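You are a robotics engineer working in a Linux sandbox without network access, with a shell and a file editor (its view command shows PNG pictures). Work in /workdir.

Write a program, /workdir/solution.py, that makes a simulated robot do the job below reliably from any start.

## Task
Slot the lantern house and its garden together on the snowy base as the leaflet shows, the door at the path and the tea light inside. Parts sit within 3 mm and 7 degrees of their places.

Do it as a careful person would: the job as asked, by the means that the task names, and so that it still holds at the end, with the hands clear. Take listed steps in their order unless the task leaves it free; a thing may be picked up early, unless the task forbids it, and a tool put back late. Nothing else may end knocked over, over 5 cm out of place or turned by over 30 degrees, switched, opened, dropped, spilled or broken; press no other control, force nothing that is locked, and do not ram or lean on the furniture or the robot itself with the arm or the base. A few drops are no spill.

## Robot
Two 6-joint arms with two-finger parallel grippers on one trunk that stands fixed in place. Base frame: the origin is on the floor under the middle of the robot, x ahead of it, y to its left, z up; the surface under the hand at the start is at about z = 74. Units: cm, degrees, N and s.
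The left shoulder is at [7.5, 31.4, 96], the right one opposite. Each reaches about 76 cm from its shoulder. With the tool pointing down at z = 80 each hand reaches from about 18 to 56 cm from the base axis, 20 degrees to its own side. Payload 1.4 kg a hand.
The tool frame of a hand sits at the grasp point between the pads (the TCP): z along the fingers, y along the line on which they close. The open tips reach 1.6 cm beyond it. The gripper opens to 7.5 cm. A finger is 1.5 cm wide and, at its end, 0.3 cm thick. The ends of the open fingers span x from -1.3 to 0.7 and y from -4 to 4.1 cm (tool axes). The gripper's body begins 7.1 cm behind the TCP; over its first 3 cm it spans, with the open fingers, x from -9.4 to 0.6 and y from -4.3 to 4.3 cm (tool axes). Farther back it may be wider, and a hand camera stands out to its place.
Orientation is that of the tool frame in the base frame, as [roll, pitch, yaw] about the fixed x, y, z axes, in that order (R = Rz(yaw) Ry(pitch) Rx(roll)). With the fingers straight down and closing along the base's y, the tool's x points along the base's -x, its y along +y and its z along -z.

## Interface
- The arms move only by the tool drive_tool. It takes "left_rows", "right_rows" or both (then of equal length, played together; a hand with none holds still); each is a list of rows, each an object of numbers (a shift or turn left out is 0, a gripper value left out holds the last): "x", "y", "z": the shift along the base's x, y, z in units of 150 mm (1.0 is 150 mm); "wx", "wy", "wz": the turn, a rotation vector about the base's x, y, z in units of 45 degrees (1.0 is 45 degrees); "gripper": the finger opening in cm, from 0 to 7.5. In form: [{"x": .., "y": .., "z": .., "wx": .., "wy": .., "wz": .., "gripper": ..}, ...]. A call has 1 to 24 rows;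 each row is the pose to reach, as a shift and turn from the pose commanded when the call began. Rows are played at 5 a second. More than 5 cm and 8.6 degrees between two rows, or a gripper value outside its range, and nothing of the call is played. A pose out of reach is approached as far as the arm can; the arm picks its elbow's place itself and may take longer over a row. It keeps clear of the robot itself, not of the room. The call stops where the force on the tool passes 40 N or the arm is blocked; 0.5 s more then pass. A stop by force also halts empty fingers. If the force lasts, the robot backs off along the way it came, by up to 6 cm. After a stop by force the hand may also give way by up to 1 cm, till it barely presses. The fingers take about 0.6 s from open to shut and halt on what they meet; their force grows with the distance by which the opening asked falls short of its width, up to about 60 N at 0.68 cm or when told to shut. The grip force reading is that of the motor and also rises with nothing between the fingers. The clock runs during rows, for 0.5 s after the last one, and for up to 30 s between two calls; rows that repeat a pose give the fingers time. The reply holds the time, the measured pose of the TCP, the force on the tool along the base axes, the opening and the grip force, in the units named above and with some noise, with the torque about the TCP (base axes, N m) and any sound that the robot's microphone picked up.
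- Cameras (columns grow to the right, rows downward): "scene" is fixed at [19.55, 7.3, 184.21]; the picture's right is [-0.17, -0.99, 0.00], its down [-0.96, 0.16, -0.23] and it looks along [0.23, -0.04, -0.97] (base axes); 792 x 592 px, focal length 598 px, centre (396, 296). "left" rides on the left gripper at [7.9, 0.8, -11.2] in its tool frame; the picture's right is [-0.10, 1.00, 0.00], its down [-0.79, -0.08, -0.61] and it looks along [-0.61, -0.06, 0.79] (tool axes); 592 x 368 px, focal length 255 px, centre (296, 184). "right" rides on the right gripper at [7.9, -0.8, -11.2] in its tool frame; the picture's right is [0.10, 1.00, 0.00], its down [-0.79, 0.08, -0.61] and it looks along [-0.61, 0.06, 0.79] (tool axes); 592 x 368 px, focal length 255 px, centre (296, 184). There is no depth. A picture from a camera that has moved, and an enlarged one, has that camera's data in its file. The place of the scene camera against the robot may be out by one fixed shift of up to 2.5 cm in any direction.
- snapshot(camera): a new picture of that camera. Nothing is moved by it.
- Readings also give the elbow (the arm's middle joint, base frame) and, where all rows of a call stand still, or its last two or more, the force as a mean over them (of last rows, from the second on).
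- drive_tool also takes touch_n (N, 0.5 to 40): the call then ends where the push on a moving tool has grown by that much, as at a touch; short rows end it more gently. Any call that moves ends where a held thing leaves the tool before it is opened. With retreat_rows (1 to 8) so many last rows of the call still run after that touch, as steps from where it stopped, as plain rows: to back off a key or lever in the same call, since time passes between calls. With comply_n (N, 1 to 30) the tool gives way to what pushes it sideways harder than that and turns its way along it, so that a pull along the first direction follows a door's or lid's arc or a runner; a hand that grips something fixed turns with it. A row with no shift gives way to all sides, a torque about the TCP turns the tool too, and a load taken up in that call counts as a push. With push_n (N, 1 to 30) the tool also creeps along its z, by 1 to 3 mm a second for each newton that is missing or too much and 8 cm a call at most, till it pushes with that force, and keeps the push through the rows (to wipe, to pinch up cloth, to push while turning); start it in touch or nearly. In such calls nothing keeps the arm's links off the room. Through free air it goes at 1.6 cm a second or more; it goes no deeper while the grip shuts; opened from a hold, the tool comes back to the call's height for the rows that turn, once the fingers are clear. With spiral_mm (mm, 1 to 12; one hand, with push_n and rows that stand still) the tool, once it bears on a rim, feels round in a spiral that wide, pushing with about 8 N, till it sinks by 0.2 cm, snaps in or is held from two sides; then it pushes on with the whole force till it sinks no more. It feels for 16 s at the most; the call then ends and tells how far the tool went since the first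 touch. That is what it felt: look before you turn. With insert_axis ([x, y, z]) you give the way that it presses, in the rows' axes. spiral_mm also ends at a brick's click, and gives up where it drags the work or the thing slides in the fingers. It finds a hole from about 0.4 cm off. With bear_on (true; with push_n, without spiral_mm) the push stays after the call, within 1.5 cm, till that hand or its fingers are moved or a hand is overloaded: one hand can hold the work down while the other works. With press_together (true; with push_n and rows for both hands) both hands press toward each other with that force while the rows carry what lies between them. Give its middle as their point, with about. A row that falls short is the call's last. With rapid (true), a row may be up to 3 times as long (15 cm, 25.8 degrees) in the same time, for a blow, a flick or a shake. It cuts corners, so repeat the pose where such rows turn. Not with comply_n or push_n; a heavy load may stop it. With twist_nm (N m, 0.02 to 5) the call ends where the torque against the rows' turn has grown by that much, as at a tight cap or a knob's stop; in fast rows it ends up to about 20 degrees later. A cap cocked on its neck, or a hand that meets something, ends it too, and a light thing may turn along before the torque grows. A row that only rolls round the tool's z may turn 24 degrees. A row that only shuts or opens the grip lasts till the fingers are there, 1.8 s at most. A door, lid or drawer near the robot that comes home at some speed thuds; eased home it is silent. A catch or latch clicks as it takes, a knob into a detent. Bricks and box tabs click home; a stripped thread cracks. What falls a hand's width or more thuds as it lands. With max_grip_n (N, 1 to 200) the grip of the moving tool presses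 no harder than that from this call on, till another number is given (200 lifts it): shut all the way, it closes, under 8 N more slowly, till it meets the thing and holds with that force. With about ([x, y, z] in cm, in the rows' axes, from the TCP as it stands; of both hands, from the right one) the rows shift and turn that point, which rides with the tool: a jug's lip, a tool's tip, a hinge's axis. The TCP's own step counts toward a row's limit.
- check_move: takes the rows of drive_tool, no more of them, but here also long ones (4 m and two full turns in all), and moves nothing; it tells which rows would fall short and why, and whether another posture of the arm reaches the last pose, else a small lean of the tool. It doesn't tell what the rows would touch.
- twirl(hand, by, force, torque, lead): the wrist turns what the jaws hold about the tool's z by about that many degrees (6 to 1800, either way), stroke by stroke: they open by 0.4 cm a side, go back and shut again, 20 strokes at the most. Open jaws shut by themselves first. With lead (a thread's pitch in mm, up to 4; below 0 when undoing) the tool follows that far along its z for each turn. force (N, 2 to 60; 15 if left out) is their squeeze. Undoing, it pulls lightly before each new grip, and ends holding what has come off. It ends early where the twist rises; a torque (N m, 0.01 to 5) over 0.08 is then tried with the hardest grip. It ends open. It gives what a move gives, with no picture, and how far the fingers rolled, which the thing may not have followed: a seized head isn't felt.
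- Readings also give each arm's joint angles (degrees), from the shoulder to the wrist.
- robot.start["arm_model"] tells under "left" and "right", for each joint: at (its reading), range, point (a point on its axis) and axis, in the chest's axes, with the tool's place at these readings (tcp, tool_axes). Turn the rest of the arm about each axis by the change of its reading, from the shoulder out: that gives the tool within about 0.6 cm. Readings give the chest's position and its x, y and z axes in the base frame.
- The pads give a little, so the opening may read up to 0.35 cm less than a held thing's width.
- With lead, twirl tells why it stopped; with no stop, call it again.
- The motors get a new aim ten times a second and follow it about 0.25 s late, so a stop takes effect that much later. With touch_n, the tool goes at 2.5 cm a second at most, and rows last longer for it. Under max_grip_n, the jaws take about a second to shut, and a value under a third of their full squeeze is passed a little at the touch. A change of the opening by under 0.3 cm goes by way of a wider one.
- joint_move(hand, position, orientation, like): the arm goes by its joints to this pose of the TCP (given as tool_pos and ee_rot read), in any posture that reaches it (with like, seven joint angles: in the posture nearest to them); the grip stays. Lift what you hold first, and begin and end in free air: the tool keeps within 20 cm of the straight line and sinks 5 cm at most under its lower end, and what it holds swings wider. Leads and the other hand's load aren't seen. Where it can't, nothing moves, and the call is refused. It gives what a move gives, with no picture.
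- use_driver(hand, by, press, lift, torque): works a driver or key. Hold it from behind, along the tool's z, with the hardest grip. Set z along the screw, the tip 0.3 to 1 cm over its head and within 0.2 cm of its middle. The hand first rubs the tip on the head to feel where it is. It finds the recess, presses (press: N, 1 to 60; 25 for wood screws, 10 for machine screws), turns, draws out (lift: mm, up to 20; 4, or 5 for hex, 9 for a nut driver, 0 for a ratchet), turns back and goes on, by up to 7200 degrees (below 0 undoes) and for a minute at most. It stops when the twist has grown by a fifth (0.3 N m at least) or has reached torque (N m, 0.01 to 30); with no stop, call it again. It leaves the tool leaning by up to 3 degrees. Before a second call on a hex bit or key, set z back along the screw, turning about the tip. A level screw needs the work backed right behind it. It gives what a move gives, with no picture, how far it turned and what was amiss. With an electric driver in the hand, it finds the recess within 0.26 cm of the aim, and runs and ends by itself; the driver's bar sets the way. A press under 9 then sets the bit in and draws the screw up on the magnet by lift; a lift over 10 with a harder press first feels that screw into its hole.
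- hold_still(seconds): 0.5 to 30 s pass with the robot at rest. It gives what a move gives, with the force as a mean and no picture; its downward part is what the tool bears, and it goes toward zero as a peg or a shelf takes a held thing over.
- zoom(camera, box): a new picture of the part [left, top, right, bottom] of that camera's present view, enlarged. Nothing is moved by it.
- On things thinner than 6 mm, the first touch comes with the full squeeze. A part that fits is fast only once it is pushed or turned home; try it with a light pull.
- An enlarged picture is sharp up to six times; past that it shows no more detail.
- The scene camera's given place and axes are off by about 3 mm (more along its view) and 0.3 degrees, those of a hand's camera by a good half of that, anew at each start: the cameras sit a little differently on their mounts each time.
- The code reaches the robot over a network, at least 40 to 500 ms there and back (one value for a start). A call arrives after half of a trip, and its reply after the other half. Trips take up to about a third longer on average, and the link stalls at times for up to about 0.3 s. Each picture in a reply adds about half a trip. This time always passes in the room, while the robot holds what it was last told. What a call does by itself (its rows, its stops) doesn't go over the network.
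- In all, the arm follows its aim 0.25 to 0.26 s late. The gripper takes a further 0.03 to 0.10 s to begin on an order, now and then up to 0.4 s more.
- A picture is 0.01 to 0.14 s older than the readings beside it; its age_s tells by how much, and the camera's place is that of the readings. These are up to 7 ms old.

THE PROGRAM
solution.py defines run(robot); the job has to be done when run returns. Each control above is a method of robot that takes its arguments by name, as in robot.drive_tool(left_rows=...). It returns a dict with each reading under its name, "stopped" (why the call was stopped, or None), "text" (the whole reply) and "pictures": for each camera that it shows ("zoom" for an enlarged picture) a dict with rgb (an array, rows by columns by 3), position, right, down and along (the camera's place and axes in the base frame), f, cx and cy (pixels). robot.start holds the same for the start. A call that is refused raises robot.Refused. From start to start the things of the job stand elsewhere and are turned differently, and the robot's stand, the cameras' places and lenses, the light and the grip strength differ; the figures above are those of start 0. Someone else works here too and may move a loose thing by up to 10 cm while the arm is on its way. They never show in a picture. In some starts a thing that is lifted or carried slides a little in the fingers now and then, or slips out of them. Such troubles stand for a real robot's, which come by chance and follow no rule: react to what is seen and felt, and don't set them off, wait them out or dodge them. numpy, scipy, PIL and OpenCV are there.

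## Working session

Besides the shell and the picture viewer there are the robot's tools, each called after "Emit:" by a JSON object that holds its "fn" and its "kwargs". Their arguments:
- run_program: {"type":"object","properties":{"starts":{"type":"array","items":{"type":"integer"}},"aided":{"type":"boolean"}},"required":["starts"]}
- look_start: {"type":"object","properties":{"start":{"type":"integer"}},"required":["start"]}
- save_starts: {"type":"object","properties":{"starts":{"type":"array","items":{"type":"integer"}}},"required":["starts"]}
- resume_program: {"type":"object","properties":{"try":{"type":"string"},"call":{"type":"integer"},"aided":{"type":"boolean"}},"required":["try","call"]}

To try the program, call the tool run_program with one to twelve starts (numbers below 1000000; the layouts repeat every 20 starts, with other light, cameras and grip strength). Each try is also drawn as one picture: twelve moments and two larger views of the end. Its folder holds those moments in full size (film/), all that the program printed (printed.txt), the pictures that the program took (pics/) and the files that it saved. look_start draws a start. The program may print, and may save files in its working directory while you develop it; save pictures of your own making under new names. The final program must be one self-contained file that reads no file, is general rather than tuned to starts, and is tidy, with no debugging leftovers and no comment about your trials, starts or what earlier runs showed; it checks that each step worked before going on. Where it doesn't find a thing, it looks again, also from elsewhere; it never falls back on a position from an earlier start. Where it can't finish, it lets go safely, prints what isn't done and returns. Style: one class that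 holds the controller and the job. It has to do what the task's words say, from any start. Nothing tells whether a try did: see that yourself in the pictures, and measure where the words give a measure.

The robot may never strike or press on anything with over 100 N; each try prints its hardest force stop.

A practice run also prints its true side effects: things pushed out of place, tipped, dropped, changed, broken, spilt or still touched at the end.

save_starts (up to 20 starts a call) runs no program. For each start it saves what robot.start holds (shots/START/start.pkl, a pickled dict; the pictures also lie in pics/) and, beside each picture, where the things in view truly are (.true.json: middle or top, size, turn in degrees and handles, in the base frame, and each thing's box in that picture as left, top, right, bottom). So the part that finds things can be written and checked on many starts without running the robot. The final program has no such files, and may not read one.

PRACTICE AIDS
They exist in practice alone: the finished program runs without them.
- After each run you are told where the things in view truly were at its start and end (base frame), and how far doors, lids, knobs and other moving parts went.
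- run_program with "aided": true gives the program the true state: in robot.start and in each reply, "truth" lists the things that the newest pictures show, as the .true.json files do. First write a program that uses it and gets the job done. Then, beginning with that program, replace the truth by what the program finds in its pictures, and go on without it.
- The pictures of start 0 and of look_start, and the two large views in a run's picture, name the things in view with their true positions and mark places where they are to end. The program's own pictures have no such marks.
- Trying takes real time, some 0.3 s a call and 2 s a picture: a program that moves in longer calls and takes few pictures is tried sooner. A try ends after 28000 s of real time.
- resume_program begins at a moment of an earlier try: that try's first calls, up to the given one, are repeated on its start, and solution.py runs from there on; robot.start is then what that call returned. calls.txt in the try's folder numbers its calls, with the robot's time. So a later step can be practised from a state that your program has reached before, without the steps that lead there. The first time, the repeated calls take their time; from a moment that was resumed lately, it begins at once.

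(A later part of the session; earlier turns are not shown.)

```bash
cd /workdir; cat src/a_geometry.py src/b_models.py
```

```text
"""Builds the lantern house on its snowy base, step by step as the leaflet shows.

Every part has a solid model. The models are fitted to the edges in the pictures, which gives the
places of the parts and the true place of each hand; each grasp and insertion is aimed by that.
Units: cm and degrees. Poses are 4 x 4 matrices.
"""
from collections import Counter
from itertools import product
from types import SimpleNamespace as Record

import cv2
import numpy as np
from scipy import ndimage
from scipy.interpolate import interp1d
from scipy.linalg import block_diag
from scipy.optimize import least_squares
from scipy.spatial import ConvexHull, KDTree
from scipy.spatial.transform import Rotation

# ---------------------------------------------------------------------------------------- poses

norm, RANDOM = np.linalg.norm, np.random.default_rng(0)
AROUND, NO_POINTS = np.r_[np.eye(3), -np.eye(3)], np.zeros((0, 3))


def inv(pose):
    back = np.swapaxes(pose, -1, -2).copy()
    back[..., :3, 3] = -np.einsum('...ij,...j->...i', back[..., :3, :3], pose[..., :3, 3])
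    back[..., 3, :3] = 0
    return back


def shift(x=0.0, y=0.0, z=0.0):
    pose = np.zeros(np.broadcast(x, y, z).shape + (4, 4)) + np.eye(4)
    pose[..., 0, 3], pose[..., 1, 3], pose[..., 2, 3] = x, y, z
    return pose


def turn(axis, degrees):
    i, j = {'x': (1, 2), 'y': (2, 0), 'z': (0, 1)}[axis]
    cos, sin = np.cos(np.radians(degrees)), np.sin(np.radians(degrees))
    pose = np.zeros(np.shape(degrees) + (4, 4)) + np.eye(4)
    pose[..., i, i], pose[..., i, j], pose[..., j, i], pose[..., j, j] = cos, -sin, sin, cos
    return pose


def planar(x, y, z, yaw):
    return shift(x, y, z) @ turn('z', yaw)


def raised(pose, height):
    return shift(z=height) @ pose


def from_vector(vector):
    """The pose of a shift and a rotation vector."""
    vector = np.asarray(vector, float)
    pose = shift(vector[..., 0], vector[..., 1], vector[..., 2])
    pose[..., :3, :3] = Rotation.from_rotvec(vector[..., 3:], degrees=True).as_matrix()
    return pose


def to_vector(pose):
    rotation = Rotation.from_matrix(pose[..., :3, :3]).as_rotvec(degrees=True)
    return np.concatenate([pose[..., :3, 3], rotation], -1)


def tidy(pose):
    return from_vector(to_vector(pose))


def apply(pose, points):
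    return np.asarray(points, float) @ np.swapaxes(pose[..., :3, :3], -1, -2) + pose[..., None, :3, 3]


def yaw_of(pose):
    return np.degrees(np.arctan2(pose[..., 1, 0], pose[..., 0, 0]))


def tilt_of(pose):
    return np.degrees(np.arccos(np.clip(pose[..., 2, 2], -1, 1)))


def wrap(degrees):
    return (degrees + 180) % 360 - 180


def apart(a, b):
    """Distance and angle between two poses."""
    vector = to_vector(inv(a) @ b)
    return norm(vector[..., :3], axis=-1), norm(vector[..., 3:], axis=-1)


def beyond(a, b, distance, angle):
    return np.greater(apart(a, b), (distance, angle)).any()


def between(start, goal, shares):
    """Poses at these shares of the straight way."""
    vector = to_vector(inv(start) @ goal)
    return start @ from_vector(np.outer(shares, vector))


def row_shares(start, goal, step, degrees):
    distance, angle = apart(start, goal)
    count = int(max(1, np.ceil(distance / step), np.ceil(angle / degrees)))
    return np.arange(1, count + 1) / count


# ------------------------------------------------------------------------------------- the arms

SIDE = {'left': 1, 'right': -1}
SHOULDER_X, SHOULDER_Y, SHOULDER_Z, SHOULDER_OUT = 6.0, 30.0, 96.0, 2.0
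UPPER_ARM, FOREARM, WRIST = 26.4, 25.225, 7.4
STRAIGHT_ELBOW, LEAST_ELBOW, EASY_ELBOW = 13.78, 26, 42
ARM_REACH = 45.0
WRIST_TO_TCP = shift(4.4, 0, 16.63)
FINGERTIP = 1.6
FINGERS_DOWN = turn('y', 180)
JOINT_LOW = np.array([-100, -40, 25, -60, 25, -118])
JOINT_HIGH = np.array([100, 110, 160, 88, 155, 118])
ROW_LIMITS = np.array([3.0, 7.5, 4, 4, 4, 0.12])  # for the tool's shift and turn, the big joints and the stretch


def forward(hand, joints):
    """Tool pose for joint angles (any leading shape)."""
    side = SIDE[hand]
    swing, shoulder, elbow, pitch, lean, roll = np.moveaxis(np.asarray(joints, float), -1, 0)
    return (shift(SHOULDER_X, side * SHOULDER_Y, SHOULDER_Z) @ turn('z', -side * swing) @ shift(SHOULDER_OUT)
            @ turn('y', shoulder) @ shift(z=UPPER_ARM) @ turn('y', elbow - STRAIGHT_ELBOW) @ shift(z=FOREARM)
            @ turn('y', pitch + STRAIGHT_ELBOW - 180) @ shift(z=-WRIST) @ turn('x', side * (lean - 90))
            @ turn('z', side * roll) @ FINGERS_DOWN @ WRIST_TO_TCP)


def inverse(hand, pose, least_elbow=STRAIGHT_ELBOW):
    """Joint angles for tool poses; the hand falls short where the elbow would have to open further."""
    side = SIDE[hand]
    wrist = pose @ inv(WRIST_TO_TCP) @ FINGERS_DOWN
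    x, y, z = np.moveaxis(wrist[..., :3, 3] - [SHOULDER_X, side * SHOULDER_Y, SHOULDER_Z], -1, 0)
    swing = np.degrees(np.arctan2(y, x))
    local = turn('z', -swing) @ wrist
    out = np.arctan2(-local[..., 0, 2], local[..., 2, 2])
    lean = np.degrees(np.arcsin(np.clip(-local[..., 1, 2], -1, 1)))
    roll = np.degrees(np.arctan2(local[..., 1, 0], local[..., 1, 1]))
    reach, rise = np.hypot(x, y) - SHOULDER_OUT - WRIST * np.sin(out), z + WRIST * np.cos(out)
    cos = (reach ** 2 + rise ** 2 - UPPER_ARM ** 2 - FOREARM ** 2) / (2 * UPPER_ARM * FOREARM)
    bend = np.maximum(np.arccos(np.clip(cos, -1, 1)), np.radians(least_elbow - STRAIGHT_ELBOW))
    shoulder = 90 - np.degrees(np.arctan2(rise, reach)
                               + np.arctan2(FOREARM * np.sin(bend), UPPER_ARM + FOREARM * np.cos(bend)))
    elbow = STRAIGHT_ELBOW + np.degrees(bend)
    return np.stack([-side * swing, shoulder, elbow, 180 - np.degrees(out) - shoulder - elbow,
                     90 + side * lean, side * roll], -1)


def rows_through(hand, joints):
    """Joint angles from the first of these through the others, near enough together to be rows.
    A nearly straight elbow bends slowly, or else the hand would stray far from where it is read."""
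    rows = [joints[0]]
    for start, goal in zip(joints, joints[1:]):
        fine = np.linspace(start, goal, 41)
        poses, stretch = forward(hand, fine), 1 / np.sin(np.radians(np.maximum(fine[:, 2] - STRAIGHT_ELBOW, 10)))
        changes = np.column_stack([*apart(poses[:-1], poses[1:]), abs(np.diff(np.c_[fine[:, :3], stretch], axis=0))])
        counts = np.r_[0, np.cumsum((changes / ROW_LIMITS).max(1) + 1e-9)]
        shares = np.linspace(0, 1, int(np.ceil(counts[-1])) + 1)[1:]
        rows.append(interp1d(counts / counts[-1], fine, axis=0)(shares))
    return np.vstack(rows)


def joint_margin(joints):
    return np.minimum(joints - JOINT_LOW, JOINT_HIGH - joints).min(-1)


def hand_pose(x, y, z, heading=0.0, tilt=0.0):
    """A tool pose whose camera looks along the heading, with the fingers tilted that way."""
    return planar(x, y, z, heading) @ turn('y', -tilt) @ FINGERS_DOWN


# ----------------------------------------------------------------------------- models of things

# The world's origin is the middle of the board's top, with y along its length, to the robot's left.
BOARD_OVER_FLOOR, TABLE_Z, BOARD_HALF, BASE_HEIGHT, PLY = 74.9, -0.9, (14.95, 30.95), 2.2, 0.3
TABLE, SAFE_GROUND = np.array([(-21, -55), (45, 48)]), np.array([(-15, -46), (15, 31)])
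OAK, TEAL, GRID, WHITE = (207, 180, 142), (50, 97, 97), (85, 130, 128), (235, 229, 220)
SLOT, STONE, CREAM, WOOD = (70, 55, 40), (175, 165, 150), (232, 216, 170), (205, 168, 120)
RED, GREEN, BEIGE, BROWN = (155, 56, 48), (66, 115, 72), (205, 190, 153), (130, 90, 70)
TAN, BLACK, FLAME = (160, 119, 76), (50, 50, 50), (240, 160, 50)


def solid(points, colour, rim=None, decal=False):
    """A convex piece; the faces that don't look along y have the rim's colour."""
    points = np.asarray(points, float)
    hull = ConvexHull(points)
    _, first, face = np.unique(hull.equations.round(4) + 0.0, axis=0, return_index=True, return_inverse=True)
    planes, face = hull.equations[first], face.ravel()
    edges, bends = zip(*[(np.delete(hull.simplices[i], k), planes[face[i], :3] @ planes[face[j], :3])
                         for i, row in enumerate(hull.neighbors) for k, j in enumerate(row) if i < j and face[i] != face[j]])
    colours = np.where(abs(planes[:, 1:2]) > 0.99, colour, rim or colour)
    return Record(points=points[hull.vertices], planes=planes, edges=points[np.array(edges)], sharp=np.less(bends, 0.6),
                  colours=colours, decal=decal, triangles=points[hull.simplices], face=face)


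def prism(outline, axis, low, high, colour, rim=None, decal=False):
    points = [np.insert(np.asarray(outline, float), axis, level, axis=1) for level in (low, high)]
    return solid(np.vstack(points), colour, rim, decal)


def rectangle(left, right, low, high):
    return [(left, low), (right, low), (right, high), (left, high)]


def ellipse(x, y, rx, ry, count=16):
    angles = (np.arange(count) + 0.5) * 2 * np.pi / count
    grow = 2 / (1 + np.cos(np.pi / count))
    return np.c_[x + grow * rx * np.cos(angles), y + grow * ry * np.sin(angles)]


def mirrored(outline):
    return [(-x, z) for x, z in outline]


def symmetric(outline):
    return list(outline) + mirrored(outline)


def ply(outline, colour, rim=WOOD):
    return prism(outline, 1, -PLY / 2, PLY / 2, colour, rim)


def ply_pair(outline, colour):
    return [ply(outline, colour), ply(mirrored(outline), colour)]


def tab(half, colour, rim=WOOD):
    return ply(symmetric([(half - 0.2, 0), (half, 0.25), (half, 1)]), colour, rim)


def printed(outline, colour):
    """A mark on both faces of a plate."""
    return prism(outline, 1, -PLY / 2 - 0.005, PLY / 2 + 0.005, colour, decal=True)


def paint(outline, colour):
    return prism(outline, 2, -0.01, 0.003, colour, decal=True)


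def surface_dots(solids, count=300):
    """Points strewn evenly over the outside, with their normals and colours, and the area that each stands for."""
    corners, normals, colours = map(np.vstack, zip(*[(s.triangles, s.planes[s.face, :3], s.colours[s.face]) for s in solids]))
    areas = np.cumsum(norm(np.cross(corners[:, 1] - corners[:, 0], corners[:, 2] - corners[:, 0]), axis=1) / 2)
    chosen = np.searchsorted(areas, (np.arange(count) + 0.5) * areas[-1] / count)
    points = np.einsum('nk,nkj->nj', RANDOM.dirichlet([1, 1, 1], count), corners[chosen]) + 0.002 * normals[chosen]
    bare = np.all([(np.c_[points, np.ones(count)] @ s.planes.T).max(1) > 0 for s in solids], 0)
    palette, tones = np.unique(colours[chosen[bare]], axis=0, return_inverse=True)
    return Record(points=points[bare], normals=normals[chosen[bare]], palette=palette, tones=tones.ravel(),
                  area=areas[-1] / count)


def shape(solids, spacing=0.6):
    """Pieces put together, with points along their edges for clearance checks."""
    edges = np.vstack([s.edges for s in solids])
    bodies = [s for s in solids if not s.decal]
    skin = np.vstack([np.linspace(a, b, int(norm(b - a) / spacing) + 2) for s in bodies for a, b in s.edges])
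    skin = skin[np.unique(np.floor(skin / (spacing / 2)), axis=0, return_index=True)[1]]

    def padded(arrays):
        return np.array([np.resize(each, (max(map(len, arrays)), each.shape[1])) for each in arrays], float)

    corners = np.vstack([s.points for s in solids])
    low, high = corners.min(0), corners.max(0)
    return Record(edges=edges, sharp=np.concatenate([s.sharp for s in solids]),
                  skin=skin, corners=corners[ConvexHull(corners).vertices],
                  low=low, high=high, centre=(low + high) / 2, size=high - low, dots=surface_dots(solids),
                  points=padded([s.points for s in solids]), planes=padded([s.planes for s in solids]),
                  colours=padded([s.colours for s in solids]), body=np.vstack([s.planes for s in bodies]),
                  starts=np.cumsum([len(s.planes) for s in bodies[:-1]], dtype=int))


def wall_shape(door):
    if door:
        marks = [np.vstack([ellipse(0, 4, 0.87, 0.87), rectangle(-0.87, 0.87, 1.13, 4)])]
        marks += [rectangle(x - 0.845, x + 0.845, 3.43, 5.37) for x in (-2.1, 2.1)]
    else:
        marks = [rectangle(x - 0.845, x + 0.845, 3, 4.94) for x in (-1.9, 0, 1.9)]
    return shape([tab(2.4, RED), ply(rectangle(-4.8, 4.8, 1, 3.75), RED),
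                  ply(symmetric([(3.42, 3.75), (3.42, 6.2), (3.22, 6.6)]), RED)]
                 + ply_pair([(3.78, 3.75), (4.8, 3.75), (4.8, 6.6), (3.98, 6.6), (3.78, 6.2)], RED)
                 + [printed(mark, WHITE) for mark in marks])


def gable_shape():
    return shape([ply(symmetric([(4, 2.8), (4, 5.2), (0, 9.2)]), BEIGE),
                  ply(symmetric([(2.42, 0), (2.62, 0.4), (2.62, 2.8)]), BEIGE)]
                 + ply_pair([(3.18, 0), (4, 0), (4, 2.8), (2.98, 2.8), (2.98, 0.4)], BEIGE)
                 + [printed(rectangle(-0.82, 0.82, 2, 3.9), RED)])


def tabbed_tree_shape():
    return shape([tab(1.2, GREEN), ply(symmetric([(2.4, 1), (2.4, 1.3), (1.4, 3.4)]), GREEN),
                  ply(symmetric([(1.9, 3.4), (1.5, 4.35)]), GREEN)]
                 + ply_pair([(0.18, 4.35), (1.5, 4.35), (0.97, 5.6), (0.18, 5.6)], GREEN)
                 + ply_pair([(0.18, 5.6), (1.4, 5.6), (0.67, 7.8), (0.38, 7.8), (0.18, 7.4)], GREEN))


def pointed_tree_shape():
    return shape(ply_pair([(0.38, 0), (2.4, 0), (2.4, 0.3), (1.4, 2.4), (0.18, 2.4), (0.18, 0.4)], GREEN)
                 + ply_pair([(0.18, 2.4), (1.9, 2.4), (1.48, 3.4), (0.18, 3.4)], GREEN)
                 + [ply(symmetric([(1.48, 3.4), (0.97, 4.6)]), GREEN), ply(symmetric([(1.4, 4.6), (0.67, 6.8)]), GREEN),
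                    ply(symmetric([(0.67, 6.8), (0, 8.2)]), WHITE)])


def fence_shape():
    picket = np.array(symmetric([(0.34, 1), (0.34, 3.45), (0, 3.9)]))
    return shape([tab(2.2, TAN), ply(rectangle(-3.34, 3.34, 1, 1.35), TAN), ply(rectangle(-3.34, 3.34, 2.6, 3), TAN)]
                 + [ply(picket + (x, 0), TAN) for x in np.linspace(-3, 3, 6)])


def snowman_shape():
    return shape([tab(0.9, WHITE), ply(ellipse(0, 2.05, 1.5, 1.5, 20), WHITE), ply(ellipse(0, 4.15, 1.05, 1.05), WHITE),
                  ply(rectangle(-0.95, 0.95, 5, 5.25), BLACK), ply(rectangle(-0.6, 0.6, 5.25, 6.4), BLACK),
                  printed(symmetric([(0.75, 3.15), (0.7, 3.52)]), RED)])


def lathed(profile, count, colour):
    """A round piece with these radii at these heights."""
    return solid([(x, y, z) for radius, z in profile for x, y in ellipse(0, 0, radius, radius, count)], colour)


def light_shape():
    return shape([lathed([(1.66, 0), (1.8, 0.16), (1.79, 1.58)], 24, WHITE),
                  lathed([(0.2, 1.58), (0.37, 2.25), (0.25, 2.85), (0.04, 3.45)], 8, FLAME)])


ROOF_INSIDE, ROOF_RIDGE, CHIMNEY_X = 4.59, 5.01, 2.0


def roof_shape():
    """Its origin lies on the table when it stands on its eaves; x runs along the ridge."""
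    solids = []
    for s in (1, -1):
        def snow(corners, s=s):
            points = [(np.clip(x, -4.7, 4.7), s * y, ROOF_RIDGE - y + rise) for x, y in corners for rise in (-0.01, 0.005)]
            return solid(points, WHITE, decal=True)

        solids.append(prism([(0, ROOF_INSIDE), (0, ROOF_RIDGE), (s * 4.8, 0.21), (s * 4.59, 0)], 0, -4.7, 4.7, BROWN))
        solids.append(snow(rectangle(-4.7, 4.7, 0, 1.54)))
        solids += [snow(np.array(symmetric([(0.68, 1.54), (0.12, 2.27)])) + (x, 0)) for x in np.linspace(-4.7, 4.7, 7)]
        solids += [prism([(0, ROOF_INSIDE), (s * 2.18, 2.42), (s * 1.7, 1.94), (0, 3.64)], 0, x - 0.12, x + 0.12, WHITE)
                   for x in (-4.12, 4.12)]
    for x, radius in [(x, 0.51) for x in np.linspace(-3.64, 0.44, 5)] + [(3.73, 0.67)]:
        top = [(x + radius * np.cos(a), 6.78 - radius + radius * np.sin(a)) for a in np.linspace(0, np.pi, 6)]
        solids.append(ply([(x - radius, 4.8), (x + radius, 4.8)] + top, WHITE, WHITE))
    return shape(solids)


def chimney_shape():
    legs = [prism([(s * 1.05, 0), (s * 1.2, 0), (s * 1.2, 3.7), (0, 3.7), (0, 1.05)], 0, -1, 1, RED) for s in (1, -1)]
    return shape(legs + [prism(rectangle(-1.1, 1.1, -1.3, 1.3), 2, 3.7, 4, WHITE)])


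RING_Y = 2.5
SLOTS = {'door wall': (0, -0.3, 4.88), 'window wall': (0, 5.3, 4.88), 'left': (-8.3, 3.5, 2.48),
         'right': (8.3, -1.2, 2.48), 'snowman': (3, -5.6, 1.88), 'fence': (-5.2, -5.8, 4.48)}


def base_shape():
    """Its origin lies in the middle of its top; the path leads toward -y."""
    outer, inner = ellipse(0, RING_Y, 2.15, 2.15, 20), ellipse(0, RING_Y, 1.88, 1.88, 20)
    stones = [(0, -1.7), (-0.4, -3.1), (0.1, -4.5), (-0.3, -5.9), (0.1, -7.2)]
    return shape([prism(rectangle(-11, 11, -8, 8), 2, -BASE_HEIGHT, 0, WHITE)]
                 + [paint(rectangle(x - size / 2, x + size / 2, y - 0.32, y + 0.32), SLOT) for x, y, size in SLOTS.values()]
                 + [paint(ellipse(x, y, 0.64, 0.47, 10), STONE) for x, y in stones]
                 + [prism([outer[i - 1], outer[i], inner[i], inner[i - 1]], 2, 0, 0.5, CREAM) for i in range(20)], 1.0)


# Where each flat part stands on the board (x, y, yaw), and the length of its rack.
RACKS = {'door wall': (-12, 21.5, -90, 4.8), 'window wall': (-6.5, 21.5, -90, 4.8),
         'first gable': (-9, -16.5, 0, 4.0), 'second gable': (-9, -21.7, 0, 4.0),
         'first tabbed half': (-1, 17.5, -90, 2.4), 'second tabbed half': (-1, 26, -90, 2.4),
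         'first pointed half': (-2.5, -27.2, 0, 4.4), 'second pointed half': (-11, -27.2, 0, 4.4),
         'snowman': (5, 17, -90, 1.8), 'fence': (5, 25.5, -90, 4.4)}
RACK_POINTS = np.vstack([apply(planar(x, y, 0, yaw), [(u, v, 0) for u, v in rectangle(-size / 2, size / 2, -0.7, 0.7)])
                         for x, y, yaw, size in RACKS.values()])


def board_shape():
    x, y = BOARD_HALF
    solids = [prism(rectangle(-x, x, -y, y), 2, low, high, colour)
              for low, high, colour in ((-0.1, 0, TEAL), (TABLE_Z, -0.1, TAN))]
    solids += [paint(rectangle(x - 0.05, x + 0.05, -30, 30), GRID) for x in range(-10, 11, 5)]
    solids += [paint(rectangle(-14, 14, y - 0.05, y + 0.05), GRID) for y in range(-25, 26, 5)]
    for x, y, yaw, length in RACKS.values():
        for s in (1, -1):
            outline = [(u, s * v, 0) for u, v in rectangle(-length / 2, length / 2, 0.2, 0.68)]
            solids.append(prism(apply(planar(x, y, 0, yaw), outline)[:, :2], 2, 0, 0.8, WOOD))
    return shape(solids, 5.0)


def leaflet_shape():
    """Its origin lies in the middle of its foot; it leans toward +x."""
    return shape([prism([(0, 0.2), (18.9, 26.5), (19.2, 26.3), (0.3, 0)], 1, -21, 21, WHITE)], 3.0)


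def finger_shape(side):
    """In the tool's axes, with the pad's tip at y = 0."""
    levels = [(1.6, -0.58, 0, 0.24), (1.45, -0.73, 0.02, 0.31), (-1.05, -3.17, 0.13, 0.76), (-4.0, -5.38, 0.23, 2.0),
              (-6.3, -9.0, 0.3, 2.4)]
    rings = [[(x, side * y, z) for x in (0.6, back) for y in (inner, outer)] for z, back, inner, outer in levels]
    return shape([solid(a + b, BLACK) for a, b in zip(rings, rings[1:])])


def hand_shape():
    """The gripper's body, the wrist, and the camera on its bracket, in the tool's axes."""
    return shape([prism(rectangle(-9.5, 0.7, -4.4, 4.4), 2, -10.1, -6.6, BLACK),
                  prism(ellipse(-4.4, 0, 3.2, 3.2, 8), 2, -16, -10.1, BLACK),
                  prism(ellipse(-4.4, 0, 4.6, 4.6, 8), 2, -24, -16, BLACK),
                  prism(rectangle(-1.5, 9, -1.5, 1.5), 2, -15.5, -12.8, BLACK),
                  prism(rectangle(6.2, 11.2, -2.5, 2.5), 2, -14, -10, BLACK)], 1.5)


def trunk_shape():
    """The robot's cross-beam and shoulders."""
    return shape([prism(rectangle(-5, 16.5, -46, 46), 2, 70, 87, BLACK)]
                 + [prism(ellipse(SHOULDER_X, s * SHOULDER_Y, 8, 8, 8), 2, 88, 104, BLACK) for s in (1, -1)], 4.0)


def inside(points, area, margin=0.0):
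    return ((points[..., :2] > area[0] + margin) & (points[..., :2] < area[1] - margin)).all(-1)


def ground(points):
    return np.where((abs(points[..., :2]) < BOARD_HALF).all(-1), 0, TABLE_Z)


def distance_to(model, points, limit=3.0):
    """The least distance of each set of points from a shape; above the limit it is only a lower bound."""
    distance = np.maximum(model.low - points, points - model.high).max(-1)
    near = distance < limit
    if near.any():
        beyond = model.body.astype(np.float32) @ np.c_[points[near], np.ones(near.sum())].T.astype(np.float32)
        distance[near] = np.maximum(distance[near], np.min([piece.max(0) for piece in np.split(beyond, model.starts)], 0))
    return distance.min(-1)


def clearance(model, poses, other, other_pose):
    """The gap between a shape at each of the poses and another shape, up to 3 cm."""
    relative, gap = inv(other_pose) @ poses, np.full(len(poses), 3.0)
    corners = apply(relative, model.corners)
    near = np.flatnonzero(np.maximum(other.low - corners.max(1), corners.min(1) - other.high).max(1) < 3)
    for some in np.array_split(near, len(near) // 50 + 1) if len(near) else ():
        gap[some] = np.minimum(distance_to(other, apply(relative[some], model.skin)),
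                               distance_to(model, apply(inv(relative[some]), other.skin)))
    return np.minimum(gap, 3.0)
```

```bash
cd /workdir; cat src/c_vision.py
```

```text
# --------------------------------------------------------------------------------------- vision

OPPONENT = np.array([[0.2, 0.2, 0.2], [1, -1, 0], [-0.35, -0.35, 0.7]], np.float32).T
HALF_SHADE = 0.65


def thing(name, model=None, pose=None, parent=None):
    """A frame in the world, with or without a shape. Its pose counts from its parent."""
    pose = np.eye(4) if pose is None else pose
    return Record(name=name, shape=model, pose=pose, parent=parent, share=0.0, amount=0.0, flat=False, known=True)


def world(item):
    return item.pose if item.parent is None else world(item.parent) @ item.pose


def rides_on(item, carrier):
    return item is carrier or (item.parent is not None and rides_on(item.parent, carrier))


def present(item):
    return item.known and (item.parent is None or present(item.parent))


def among(item, things):
    return any(item is other for other in things)


def camera_pose(picture):
    pose = shift(*picture['position'])
    axes = np.array([picture['right'], picture['down'], picture['along']], float).T
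    pose[:3, :3] = Rotation.from_matrix(axes).as_matrix()
    return pose


def make_view(picture, camera):
    rgb = np.asarray(picture['rgb'], np.float32)
    return Record(camera=camera, f=picture['f'], centre=np.array([picture['cx'], picture['cy']], float), rgb=rgb,
                  size=np.array(rgb.shape[1::-1]), image=cv2.GaussianBlur(rgb @ OPPONENT, (0, 0), 0.7),
                  slopes={}, enlarged=None, screens=[])


def frozen(view, screens):
    """The view as it stays when the camera has moved on, with the screens that stood in it."""
    camera, *screens = [thing(item.name, item.shape, world(item)) for item in [view.camera] + screens]
    return Record(**{**vars(view), 'camera': camera, 'screens': screens})


def to_pixels(view, points):
    """Points in the camera's axes as pixels."""
    return view.centre + view.f * points[..., :2] / np.maximum(points[..., 2:], 0.5)


def project(view, points):
    return to_pixels(view, apply(inv(world(view.camera)), points))


def rays(view, pixels):
    """Directions in the camera's axes, of depth 1."""
    return np.concatenate([(pixels - view.centre) / view.f, np.ones(pixels.shape[:-1] + (1,))], -1)


def on_level(view, pixels, z):
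    """Where the pixels' rays meet a horizontal plane."""
    pose = world(view.camera)
    directions = rays(view, np.asarray(pixels, float)) @ pose[:3, :3].T
    return pose[:3, 3] + directions * (z - pose[2, 3]) / np.minimum(directions[..., 2:], -1e-3)


def cast(view, things, pixels):
    """Depth, thing and colour that the model shows at these pixels: dim, as upright faces mostly are, and well lit."""
    (x, y, _), camera = rays(view, pixels).T.astype(np.float32, order='C'), inv(world(view.camera))
    depth, owner = np.full(len(pixels), np.inf, np.float32), np.full(len(pixels), -1)
    colour, upward = np.tile(np.array(OAK, float), (len(pixels), 1)), np.ones(len(pixels))

    def within(low, high, some):
        return (x[some] > low[0]) & (x[some] < high[0]) & (y[some] > low[1]) & (y[some] < high[1]) & (depth[some] > low[2])

    for index, item in enumerate(things + view.screens):
        model, pose = item.shape, camera @ world(item)
        seen = apply(pose, model.points).T.astype(np.float32)
        seen[:2] /= np.maximum(seen[2], 0.1)
        low, high = seen.min(1), seen.max(1)
        low[:2, low[2] < 0.5], high[:2, low[2] < 0.5], low[2, high[2] < 0.5] = -np.inf, np.inf, np.inf
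        near = np.flatnonzero(within(low.min(1), high.max(1), slice(None)))
        if not len(near):
            continue
        piece, ray = np.nonzero(within(low[..., None], high[..., None], near))
        (a, b, c, d), ray = (model.planes @ inv(pose)).T.astype(np.float32).take(piece, 2), near[ray]
        slope = a * x[ray] + b * y[ray] + c
        reach = -d / np.where(slope == 0, 1e-9, slope)
        entry = np.where(slope < 0, reach, -np.inf)
        enter, leave = entry.max(0), np.where(slope < 0, np.inf, reach).min(0)
        hit = np.flatnonzero((enter > 0.5) & (enter < np.minimum(leave, depth[ray])))
        hit = hit[np.argsort(-enter[hit])]
        piece, face, ray = piece[hit], entry[:, hit].argmax(0), ray[hit]
        depth[ray], owner[ray], colour[ray] = enter[hit], index, model.colours[piece, face]
        upward[ray] = (model.planes[..., :3] @ world(item)[2, :3])[piece, face]
    height = apply(world(view.camera), rays(view, pixels) * np.minimum(depth, 200)[:, None])[:, 2]
    return depth, owner, *[colour * (sidelight + (1 - sidelight) * upward.clip(0))[:, None]
                           for sidelight in (0.28 + 0.08 * height.clip(0, 4), 0.8)]


def edge_on(view, item):
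    """Whether the item is a plate of which the view shows too little to go by."""
    way = (inv(world(item)) @ world(view.camera))[:3, 3] - item.shape.centre
    return item.flat and abs(way[1]) < 0.2 * norm(way)


def edge_samples(view, things, wanted, spacing=7.0):
    """Points on the wanted things' visible edges, with the change of colour to expect across them.
    Between faces of one colour the light decides which is the brighter, so the change may go either way."""
    camera, found = inv(world(view.camera)), []
    for index, item in enumerate(things):
        if not among(item, wanted) or edge_on(view, item):
            continue
        pose = camera @ world(item)
        ends = item.shape.edges
        pieces = np.ceil(norm(ends[:, 1] - ends[:, 0], axis=1) / 3).astype(int)
        edge = np.repeat(np.arange(len(ends)), pieces)
        rank = np.arange(len(edge)) - np.repeat(np.cumsum(pieces) - pieces, pieces)
        span = (ends[edge, 1] - ends[edge, 0]) / pieces[edge, None]
        start, sharp = ends[edge, 0] + span * rank[:, None], item.shape.sharp[edge]
        a, b = apply(pose, start), apply(pose, start + span)
        line = to_pixels(view, b) - to_pixels(view, a)
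        length = norm(line, axis=1)
        count = np.where((np.minimum(a[:, 2], b[:, 2]) > 3) & (length > 2.5), np.ceil(length / spacing), 0).astype(int)
        edge = np.repeat(np.arange(len(start)), count)
        along = (np.arange(len(edge)) - np.repeat(np.cumsum(count) - count, count) + 0.5) / count[edge]
        points = start[edge] + span[edge] * along[:, None]
        seen = apply(pose, points)
        pixels = to_pixels(view, seen)
        keep = ((pixels > 3) & (pixels < view.size - 3)).all(1)
        if view.enlarged is not None:
            keep &= ((pixels < view.enlarged[:2]) | (pixels > view.enlarged[2:])).any(1)
        normal = line[edge, ::-1] * (1, -1) / length[edge, None]
        weight = np.minimum(length[edge] / count[edge] / spacing, 1)
        found.append(np.c_[np.full(len(edge), index), points, pixels, normal, seen[:, 2], weight, sharp[edge]][keep])
    rows = np.vstack(found) if found else np.zeros((0, 11))
    cell = np.c_[rows[:, 0], np.floor(rows[:, 4:6] / 1.5), np.round(abs(rows[:, 6]) * 4), np.floor(rows[:, 8] * 2)]
    rows = rows[np.unique(cell, axis=0, return_index=True)[1]]
    rows = rows[cast(view, things, rows[:, 4:6])[0] > rows[:, 8] - 0.06]
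    beside = rows[:, 4:6] + np.array([-1.3, -0.4, 0.4, 1.3])[:, None, None] * rows[:, 6:8]
    depth, owner, dim, lit = (a.reshape((4, len(rows)) + a.shape[1:]) for a in cast(view, things, beside.reshape(-1, 2)))
    contrast, lit = ((colour[2] + colour[3] - colour[0] - colour[1]) / 2 @ OPPONENT for colour in (dim, lit))
    masked = ((owner != rows[:, 0]) & (depth < rows[:, 8] - 0.5)).any(0)
    either = (colour_angle(dim, dim[0]) < 0.01).all(0)
    outline = np.ptp(np.minimum(depth[1:3], 200), axis=0) > 0.4
    distinct = (norm(contrast, axis=1) > 9) & ((rows[:, 10] > 0) | ~either)
    keep = (distinct | either & outline) & (owner == rows[:, 0]).any(0) & ~masked
    contrast[either] = np.maximum(abs(contrast[either]), (25, 0, 0))
    rows, lit = rows[keep], np.where(norm(lit, axis=1, keepdims=True) > 9, lit, contrast)
    return Record(owner=rows[:, 0].astype(int), points=rows[:, 1:4], pixels=rows[:, 4:6], normal=rows[:, 6:8],
                  depth=rows[:, 8], weight=rows[:, 9], contrast=contrast[keep], lit=lit[keep], either=either[keep])


def sample_image(image, pixels):
    flat = (pixels.reshape(-1, pixels.shape[-2], 2) - 0.5).astype(np.float32)
    values = cv2.remap(image, flat[..., 0], flat[..., 1], cv2.INTER_LINEAR, borderMode=cv2.BORDER_REPLICATE)
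    return values.reshape(pixels.shape[:-1] + (-1,))


def likeness(change, contrast, either):
    """How strong a change of colour is in the expected way, and from 0 to 1 how well it agrees."""
    size = norm(contrast, axis=-1)
    along = (change * contrast).sum(-1) / size
    along = np.maximum(along, -along * either)
    return along, along / (along + 0.25 * size + 3) * (along / (norm(change, axis=-1) + 1e-3)) ** 2


def edge_peaks(view, samples, reach):
    """The likeliest edges across each sample: their offsets in pixels and their merits."""
    steps = np.arange(-reach - 2, reach + 3.0)
    line = samples.pixels[:, None] + steps[:, None] * samples.normal[:, None]
    tangent = samples.normal[:, None, ::-1] * (1, -1)
    profile = sum(sample_image(view.image, line + k * tangent) for k in (-1.5, 0, 1.5)) / 3
    change = (profile[:, 2:] - profile[:, :-2]) * 1.5
    strength, merit = np.max([likeness(change, contrast[:, None], samples.either[:, None])
                              for contrast in (samples.contrast, samples.lit)], 0)
    before, here, after = strength[:, :-2], strength[:, 1:-1], strength[:, 2:]
    merit = merit[:, 1:-1] * ((here >= before) & (here > after))
    offset = steps[2:-2] + np.clip(0.5 * (before - after) / np.minimum(before - 2 * here + after, -1e-6), -0.5, 0.5)
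    best = np.argsort(-merit, axis=1)[:, :4]
    return np.take_along_axis(offset, best, 1), np.take_along_axis(merit, best, 1)


def placed(things, samples):
    poses = np.array([world(item) for item in things])[samples.owner]
    return np.einsum('nij,nj->ni', poses[:, :3, :3], samples.points) + poses[:, :3, 3]


def carried(view, things, samples, item):
    """For each sample: 1 if it moves with the frame, -1 if the camera does, 0 if both or neither."""
    riders = np.array([rides_on(other, item) for other in things], float)
    return riders[samples.owner] - rides_on(view.camera, item)


def freedom(item, spread, pivot=None):
    """How far a frame may be off, in the pivot's axes: standard deviations of its shift and turn, or a covariance."""
    pivot = np.eye(4) if pivot is None else inv(world(item)) @ pivot
    root = np.linalg.cholesky(spread) if np.ndim(spread) == 2 else np.diag(np.maximum(spread, 1e-3))
    return Record(item=item, pivot=tidy(pivot), root=root, expected=item.pose @ pivot)


def nudge(free, step):
    free.item.pose = tidy(free.item.pose @ free.pivot @ from_vector(step) @ inv(free.pivot))


def poses_of(freedoms):
    return [(free.item, free.item.pose) for free in freedoms]


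def restore(poses):
    for item, pose in poses:
        item.pose = pose


def linearised(view, things, samples, freedoms):
    """How far each sample has moved across its edge, and the derivative by the frames' poses."""
    points, camera = placed(things, samples), world(view.camera)
    seen = apply(inv(camera), points)
    moved = ((to_pixels(view, seen) - samples.pixels) * samples.normal).sum(1)
    pull = np.c_[samples.normal, -(samples.normal * seen[:, :2]).sum(1) / seen[:, 2]] * (view.f / seen[:, 2:])
    columns = []
    for free in freedoms:
        pose = world(free.item) @ free.pivot
        way = pull @ camera[:3, :3].T @ pose[:3, :3]
        lever = np.radians(np.cross(apply(inv(pose), points), way))
        columns.append(np.c_[way, lever] * carried(view, things, samples, free.item)[:, None])
    return moved, np.hstack(columns)


def refine(views, things, wanted, freedoms, reaches=(10, 4)):
    """Fits the free frames to the edges. Notes on each wanted thing the amount of its edges in view and the
    share that agree. Returns the covariance of the frames."""
    root = block_diag(*[free.root for free in freedoms])
    stiffness = np.linalg.inv(root @ root.T)
    for reach in reaches:
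        sets = [(view, edge_samples(view, things, wanted)) for view in views]
        sets = [(view, samples, *edge_peaks(view, samples, reach)) for view, samples in sets if len(samples.owner)]
        for width in np.r_[np.geomspace(reach * 0.6, 1.0, 7), 1.0]:
            normal = stiffness
            gradient = -stiffness @ np.concatenate([to_vector(inv(free.expected) @ free.item.pose @ free.pivot)
                                                    for free in freedoms])
            agree, total = np.zeros(len(things)), np.zeros(len(things))
            for view, samples, offsets, merits in sets:
                moved, jacobian = linearised(view, things, samples, freedoms)
                noise = np.hypot(0.7, 0.012 * view.f / samples.depth)
                loose = norm(jacobian @ root, axis=1)
                scale = np.hypot(noise, np.minimum(width, 2 * loose))[:, None]
                miss = offsets - moved[:, None]
                votes = merits ** 2 / (1 + (miss / scale) ** 2 / 2) ** 2
                best = votes.argmax(1)[:, None]
                miss, vote, merit = (np.take_along_axis(a, best, 1)[:, 0] for a in (miss, votes, merits))
                weight = vote * samples.weight / noise ** 2
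                normal = normal + jacobian.T @ (jacobian * weight[:, None])
                gradient += jacobian.T @ (weight * miss)
                good = (merit > 0.25) & (abs(miss) < 1 + noise)
                agree += np.bincount(samples.owner, samples.weight * good, len(things))
                total += np.bincount(samples.owner, samples.weight, len(things))
            for free, change in zip(freedoms, np.linalg.solve(normal, gradient).reshape(-1, 6)):
                nudge(free, change)
    for item, good, amount in zip(things, agree, total):
        if among(item, wanted):
            item.share, item.amount = good / max(amount, 1e-6), amount
    return np.linalg.inv(normal)


def slopes(view, blur):
    if blur not in view.slopes:
        smooth = cv2.GaussianBlur(view.image, (0, 0), blur)
        view.slopes[blur] = [np.ascontiguousarray(g * 2.5 * blur, np.float32) for g in np.gradient(smooth, axis=(1, 0))]
    return view.slopes[blur]


def search(view, things, wanted, free, count=500):
    """Moves one frame, within its freedom, to where the edges agree best. Returns their mean likeness."""
    samples = edge_samples(view, things, wanted)
    sign = carried(view, things, samples, free.item)
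    chosen = RANDOM.permutation(np.flatnonzero(sign))
    chosen = chosen[np.argsort(-samples.weight[chosen] * RANDOM.uniform(0.2, 1, len(chosen)))[:240]]
    if len(chosen) < 6:
        return 0.0
    pose = world(free.item) @ free.pivot
    points, to_camera = apply(inv(pose), placed(things, samples)[chosen]), inv(world(view.camera)) @ pose
    normal, contrast = samples.normal[chosen].astype(np.float32), samples.contrast[chosen].astype(np.float32)
    jacobian = linearised(view, things, samples, [free])[1][chosen] @ free.root
    stretch, axes = np.linalg.eigh(jacobian.T @ jacobian / len(chosen))
    stretch = np.sqrt(np.maximum(stretch, 1e-9))
    width, best = stretch.max(), np.zeros((1, 6))
    while True:
        steps = RANDOM.normal(size=(count, 6)) * np.minimum(1, width / stretch) @ axes.T
        steps[:len(best)] = 0
        tries = best[np.arange(count) % len(best)] + steps
        moves = from_vector(tries @ free.root.T)
        pixels = to_pixels(view, apply(to_camera @ (moves if sign[chosen[0]] > 0 else inv(moves)), points))
        across, down = slopes(view, 2.0 ** int(np.clip(np.log2(width / 2), 0, 3)))
        change = sample_image(across, pixels) * normal[:, :1] + sample_image(down, pixels) * normal[:, 1:]
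        inside = ((pixels > 0) & (pixels < view.size)).all(-1)
        merit = np.where(inside, likeness(change, contrast, samples.either[chosen])[1], 0.12).mean(1)
        merit -= 0.002 * (tries ** 2).sum(1)
        best = tries[np.argsort(-merit)[:12]]
        if width < 2.5:
            nudge(free, free.root @ best[0])
            return merit.max()
        width /= 1.8


def colour_angle(a, b):
    cos = (a * np.asarray(b, float)).sum(-1) / (norm(a, axis=-1) * norm(b, axis=-1) + 1e-6)
    return np.arccos(np.clip(cos, -1, 1))


def balance(view):
    """The factors that give the board its usual colour."""
    rgb = view.rgb[::2, ::2].reshape(-1, 3)
    board = colour_angle(rgb, TEAL) < 0.12
    return TEAL / np.median(rgb[board], 0) if board.sum() > 200 else 1


def balanced_colours(view):
    """Every other pixel with its colour."""
    rgb = cv2.resize(view.rgb, None, fx=0.5, fy=0.5, interpolation=cv2.INTER_AREA)
    pixels = np.indices(rgb.shape[:2])[::-1].reshape(2, -1).T * 2 + 1.0
    return pixels, rgb.reshape(-1, 3) * balance(view)


def spot_map(points, weights, cell=0.5, half=110):
    """Sums the weights on a level grid; returns it with the coordinate of each row and column."""
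    edges = np.arange(-half, half + cell, cell)
    grid = np.histogram2d(points[:, 0], points[:, 1], (edges, edges), weights=weights)[0]
    return grid.astype(np.float32), edges[:-1] + cell / 2


def fit_board(view, free):
    """Moves the frame that carries the camera till the board's colour lies on the board and the table's beside it."""
    pixels, rgb = balanced_colours(view)
    size = view.size[::-1] // 2
    teal, oak = (ndimage.binary_opening(((colour_angle(rgb, colour) < limit) & (rgb.sum(1) > 120)).reshape(size),
                                        iterations=2) for colour, limit in ((TEAL, 0.12), (OAK, 0.07)))
    if teal.sum() < 1500:
        return
    hull = cv2.convexHull(np.argwhere(teal)[:, ::-1].astype(np.int32))
    inside = cv2.fillConvexPoly(np.zeros(size, np.uint8), hull, 1) > 0
    outline = inside & ~ndimage.binary_erosion(inside)
    on_edge = ndimage.binary_dilation(teal) & ndimage.binary_dilation(oak & ~inside, iterations=4)
    pixels, on_edge, start = pixels[outline.ravel()], on_edge[outline], free.item.pose

    def misses(step):
        free.item.pose = start
        nudge(free, free.root @ step)
        outside = (abs(on_level(view, pixels, 0)[:, :2]) - BOARD_HALF).max(1)
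        return np.r_[np.where(on_edge, outside, np.maximum(outside, 0)), 0.3 * step]

    rough = least_squares(misses, np.zeros(6), loss='soft_l1').x
    misses(least_squares(misses, rough, loss='cauchy', f_scale=0.4).x)


def colour_gap(a, b):
    """How unlike two colours are; shade counts for little."""
    return np.hypot(colour_angle(a, b), 0.1 * np.log((norm(a, axis=-1) + 1) / norm(b, axis=-1)))


def sightings(view, things, item):
    """Patches of the item's colours that the known things don't account for: their middles and their areas."""
    pixels, rgb = balanced_colours(view)
    own = np.min([colour_gap(rgb, HALF_SHADE * np.array(colour)) for colour in item.colours], 0)
    pixels, rgb, own = pixels[own < 0.12], rgb[own < 0.12], own[own < 0.12]
    _, owner, expected, _ = cast(view, things, pixels)
    level, width = min(item.shape.size) / 2, max(item.shape.size) / 1.5
    points = on_level(view, pixels, level)[(own + 0.02 < colour_gap(rgb, expected)) & (owner < len(things))]
    grid, axis = spot_map(points, (2 * norm(points - world(view.camera)[:3, 3], axis=1) / view.f) ** 2)
    patch = (cv2.GaussianBlur(grid, (0, 0), width) - cv2.GaussianBlur(grid, (0, 0), 2 * width)) * 2 * np.pi * width ** 2
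    peaks = np.argwhere((patch == ndimage.maximum_filter(patch, 7)) & (patch > 0.03 * width ** 2))
    return np.c_[axis[peaks], np.full(len(peaks), level)], patch[tuple(peaks.T)]


def middle(item):
    return apply(world(item), [item.shape.centre])[0]


def corners_of(item):
    return apply(world(item), item.shape.corners)


def resting(model, pose):
    """The shape turned as in the pose, with its middle over the origin and its lowest point on it."""
    return shift(*-apply(pose, [model.centre])[0, :2], -apply(pose, model.corners)[:, 2].min()) @ pose


def lying(item, spot, yaw, rest):
    """The item's pose when it rests on the ground with its middle over the spot."""
    return planar(*spot[:2], ground(np.asarray(spot)), yaw) @ resting(item.shape, rest)


def settled(item):
    """The pose into which the item falls when it is let go on level ground."""
    turned = min((world(item) @ inv(rest) for rest in item.rests), key=tilt_of)
    return lying(item, middle(item), yaw_of(turned), inv(turned) @ world(item))


def upright_freedom(item, slide, rise, rock, spin):
    return freedom(item, [slide, slide, rise, rock, rock, spin], shift(*middle(item)))


def evidence(item):
    return item.amount * (2 * item.share - 1)


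def colour_clue(view, things, model, spot):
    """The view round a spot, at five pixels a cm: how deep the known things lie, and how strongly each pixel speaks
    for each of the model's colours rather than for them, sharp and blurred."""
    half, distance = int(3 * max(model.size)) + 20, apply(inv(world(view.camera)), [spot])[0, 2]
    scale, middle_pixel = 5 * max(distance, 5) / view.f, project(view, [spot])[0]
    clue = Record(camera=view.camera, screens=view.screens, f=view.f * scale, centre=(view.centre - middle_pixel) * scale + half)
    grid = np.indices((2 * half, 2 * half))[::-1].transpose(1, 2, 0) + 0.5
    pixels = (grid - half) / scale + middle_pixel
    rgb = sample_image(view.rgb, pixels) * balance(view)
    depth, owner, expected, _ = (a.reshape(grid.shape[:2] + a.shape[1:]) for a in cast(clue, things, grid.reshape(-1, 2)))
    shown = ((pixels > 0) & (pixels < view.size) & (abs(grid - half) < half - 1)).all(-1)
    known = ndimage.maximum_filter(np.exp(-(colour_gap(rgb, expected) / 0.09) ** 2), 3)
    own = np.exp(-(colour_gap(rgb, HALF_SHADE * model.dots.palette[:, None, None]) / 0.09) ** 2)
    odds = np.log((own + 0.05) / (known + 0.15)).clip(-1.5, 1.5).astype(np.float32) * (owner < len(things))
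    clue.depth, clue.odds = np.where(shown, depth, 0), [ndimage.gaussian_filter(odds, (0, blur, blur)) for blur in (0, 2)]
    return clue


def colour_merit(clues, model, poses, rough=False):
    """For each pose, the odds summed over what is seen of the model, and that area."""
    some, total, area = slice(None, None, 1 + rough), 0, 0
    points, normals, tones = model.dots.points[some], model.dots.normals[some], model.dots.tones[some]
    for clue in clues:
        relative = inv(world(clue.camera)) @ poses
        x, y, z = relative[:, :3].transpose(1, 0, 2).astype(np.float32) @ np.c_[points, np.ones(len(points))].T.astype(np.float32)
        z = np.maximum(z, 1)
        column, row = ((at + clue.f * a / z).clip(0, len(clue.depth) - 1).astype(np.int16) for at, a in zip(clue.centre, (x, y)))
        facing = np.maximum(inv(relative)[:, :3, 3] @ normals.T - (points * normals).sum(1), 0)
        weight = facing / z ** 3 * (z < clue.depth[row, column] + 0.4) * (clue.f / 5) ** 2 * model.dots.area * some.step
        total, area = total + (weight * clue.odds[rough][tones, row, column]).sum(1), area + weight.sum(1)
    return total, area


def likely_poses(clues, item, spot, floor):
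    """A few poses near the spot, in any turn, in which the item covers what has its colours and keeps above the floor."""
    model, count = item.shape, 16000
    eye, centre = world(clues[-1].camera)[:3, 3], shift(*model.centre)
    rocks = from_vector(RANDOM.normal(size=(count, 6)) * RANDOM.choice([3, 12, 40, 200], (count, 1)) * [0, 0, 0, 1, 1, 0])
    turns = turn('z', RANDOM.uniform(0, 360, count)) @ rocks @ RANDOM.choice(item.rests, count) @ inv(centre)
    heights = ground(spot) + RANDOM.choice([0, 0, 0.8, BASE_HEIGHT], count) - apply(turns, model.corners)[..., 2].min(1)
    places = eye + np.outer((heights - eye[2]) / (spot[2] - eye[2]), spot - eye)
    poses = shift(*(places + RANDOM.normal(size=(count, 3)) * [1, 1, 0] * max(model.size) / 6).T) @ turns

    def merit(tries, rough):
        corners = apply(tries, model.corners)
        above = (corners[..., 2] - floor(corners)).min(1)
        total, area = colour_merit(clues, model, tries, rough)
        return total - (area + 5) * np.maximum(0.1 * above, -above)

    merits = merit(poses, True)
    for keep, spread in ((300, 0.8), (200, 0.6), (100, 0.45), (60, 0.3), (40, 0.2), (30, 0.12)):
        steps = RANDOM.normal(size=(6000, 6)) * spread * np.repeat([1, 100 / max(model.size)], 3)
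        steps[::6000 // keep] = 0
        tries = poses[np.argsort(-merits)[:keep], None] @ (centre @ from_vector(steps) @ inv(centre)).reshape(keep, -1, 4, 4)
        merits = merit(tries.reshape(-1, 4, 4), spread > 0.4).reshape(keep, -1)
        poses, merits = tries[np.arange(keep), merits.argmax(1)], merits.max(1)
    best = []
    for pose in poses[np.argsort(-merits)]:
        twins = apply(pose @ turn('z', np.array([0, 180 * item.flat])), model.skin)
        if all(norm(twins - apply(other, model.skin), axis=2).mean(1).min() > 0.7 for other in best):
            best.append(pose)
    return best[:8]


def recognise(views, clues, things, item, poses, rise, rock):
    """Tries the item near each of the poses and leaves it in the one that fits best, by edges and by colours.
    Returns how sure that is; at about 1 there is no doubt."""
    slide, things, trials, fits = 0.25 + 0.1 * max(item.shape.size), things + [item], [], []
    for item.pose in poses:
        trials.append((search(views[-1], things, [item], upright_freedom(item, slide, rise, rock, 10), 200), item.pose))
    for _, item.pose in sorted(trials, key=lambda trial: -trial[0])[:5]:
        search(views[-1], things, [item], upright_freedom(item, slide / 3, rise, rock, 4), 300)
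        refine(views, things, [item], [upright_freedom(item, 0.5, rise, rock, 5)], (6, 4))
        (merit,), (area,) = colour_merit(clues, item.shape, item.pose[None])
        fits.append((evidence(item) + 2 * merit, item.pose, item.share, item.amount, merit / (area + 1)))
    _, item.pose, item.share, item.amount, tint = max(fits, key=lambda fit: fit[0])
    return (item.share + 0.2 * min(tint, 1)) * (item.amount > 45)


def compare_twin(view, things, item):
    """Weighs the item's pose against the turned one that looks nearly the same, and keeps the likelier."""
    fits, start = [], item.pose
    for yaw in (0, item.twin):
        item.pose = start @ turn('z', yaw)
        search(view, things, [item], upright_freedom(item, 0.3, 0.15, 2, 3), 300)
        refine([view], things, [item], [upright_freedom(item, 0.4, 0.2, 2, 3)], (6, 4))
        fits.append((evidence(item), item.pose, item.share, item.amount))
    lead = item.lead + fits[0][0] - fits[1][0]
    item.lead, (_, item.pose, item.share, item.amount) = abs(lead), fits[int(lead < 0)]


def zoom_box(view, points):
    """The part of the picture, in its own proportions, that holds the points."""
    pixels = project(view, points).clip(0, view.size)
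    size = view.size * np.clip(((pixels.max(0) - pixels.min(0) + 16) / view.size).max(), 1 / 5.5, 0.6)
    corner = np.clip((pixels.max(0) + pixels.min(0) - size) / 2, 0, view.size - size)
    return [int(value) for value in (*corner, *(corner + size))]
```

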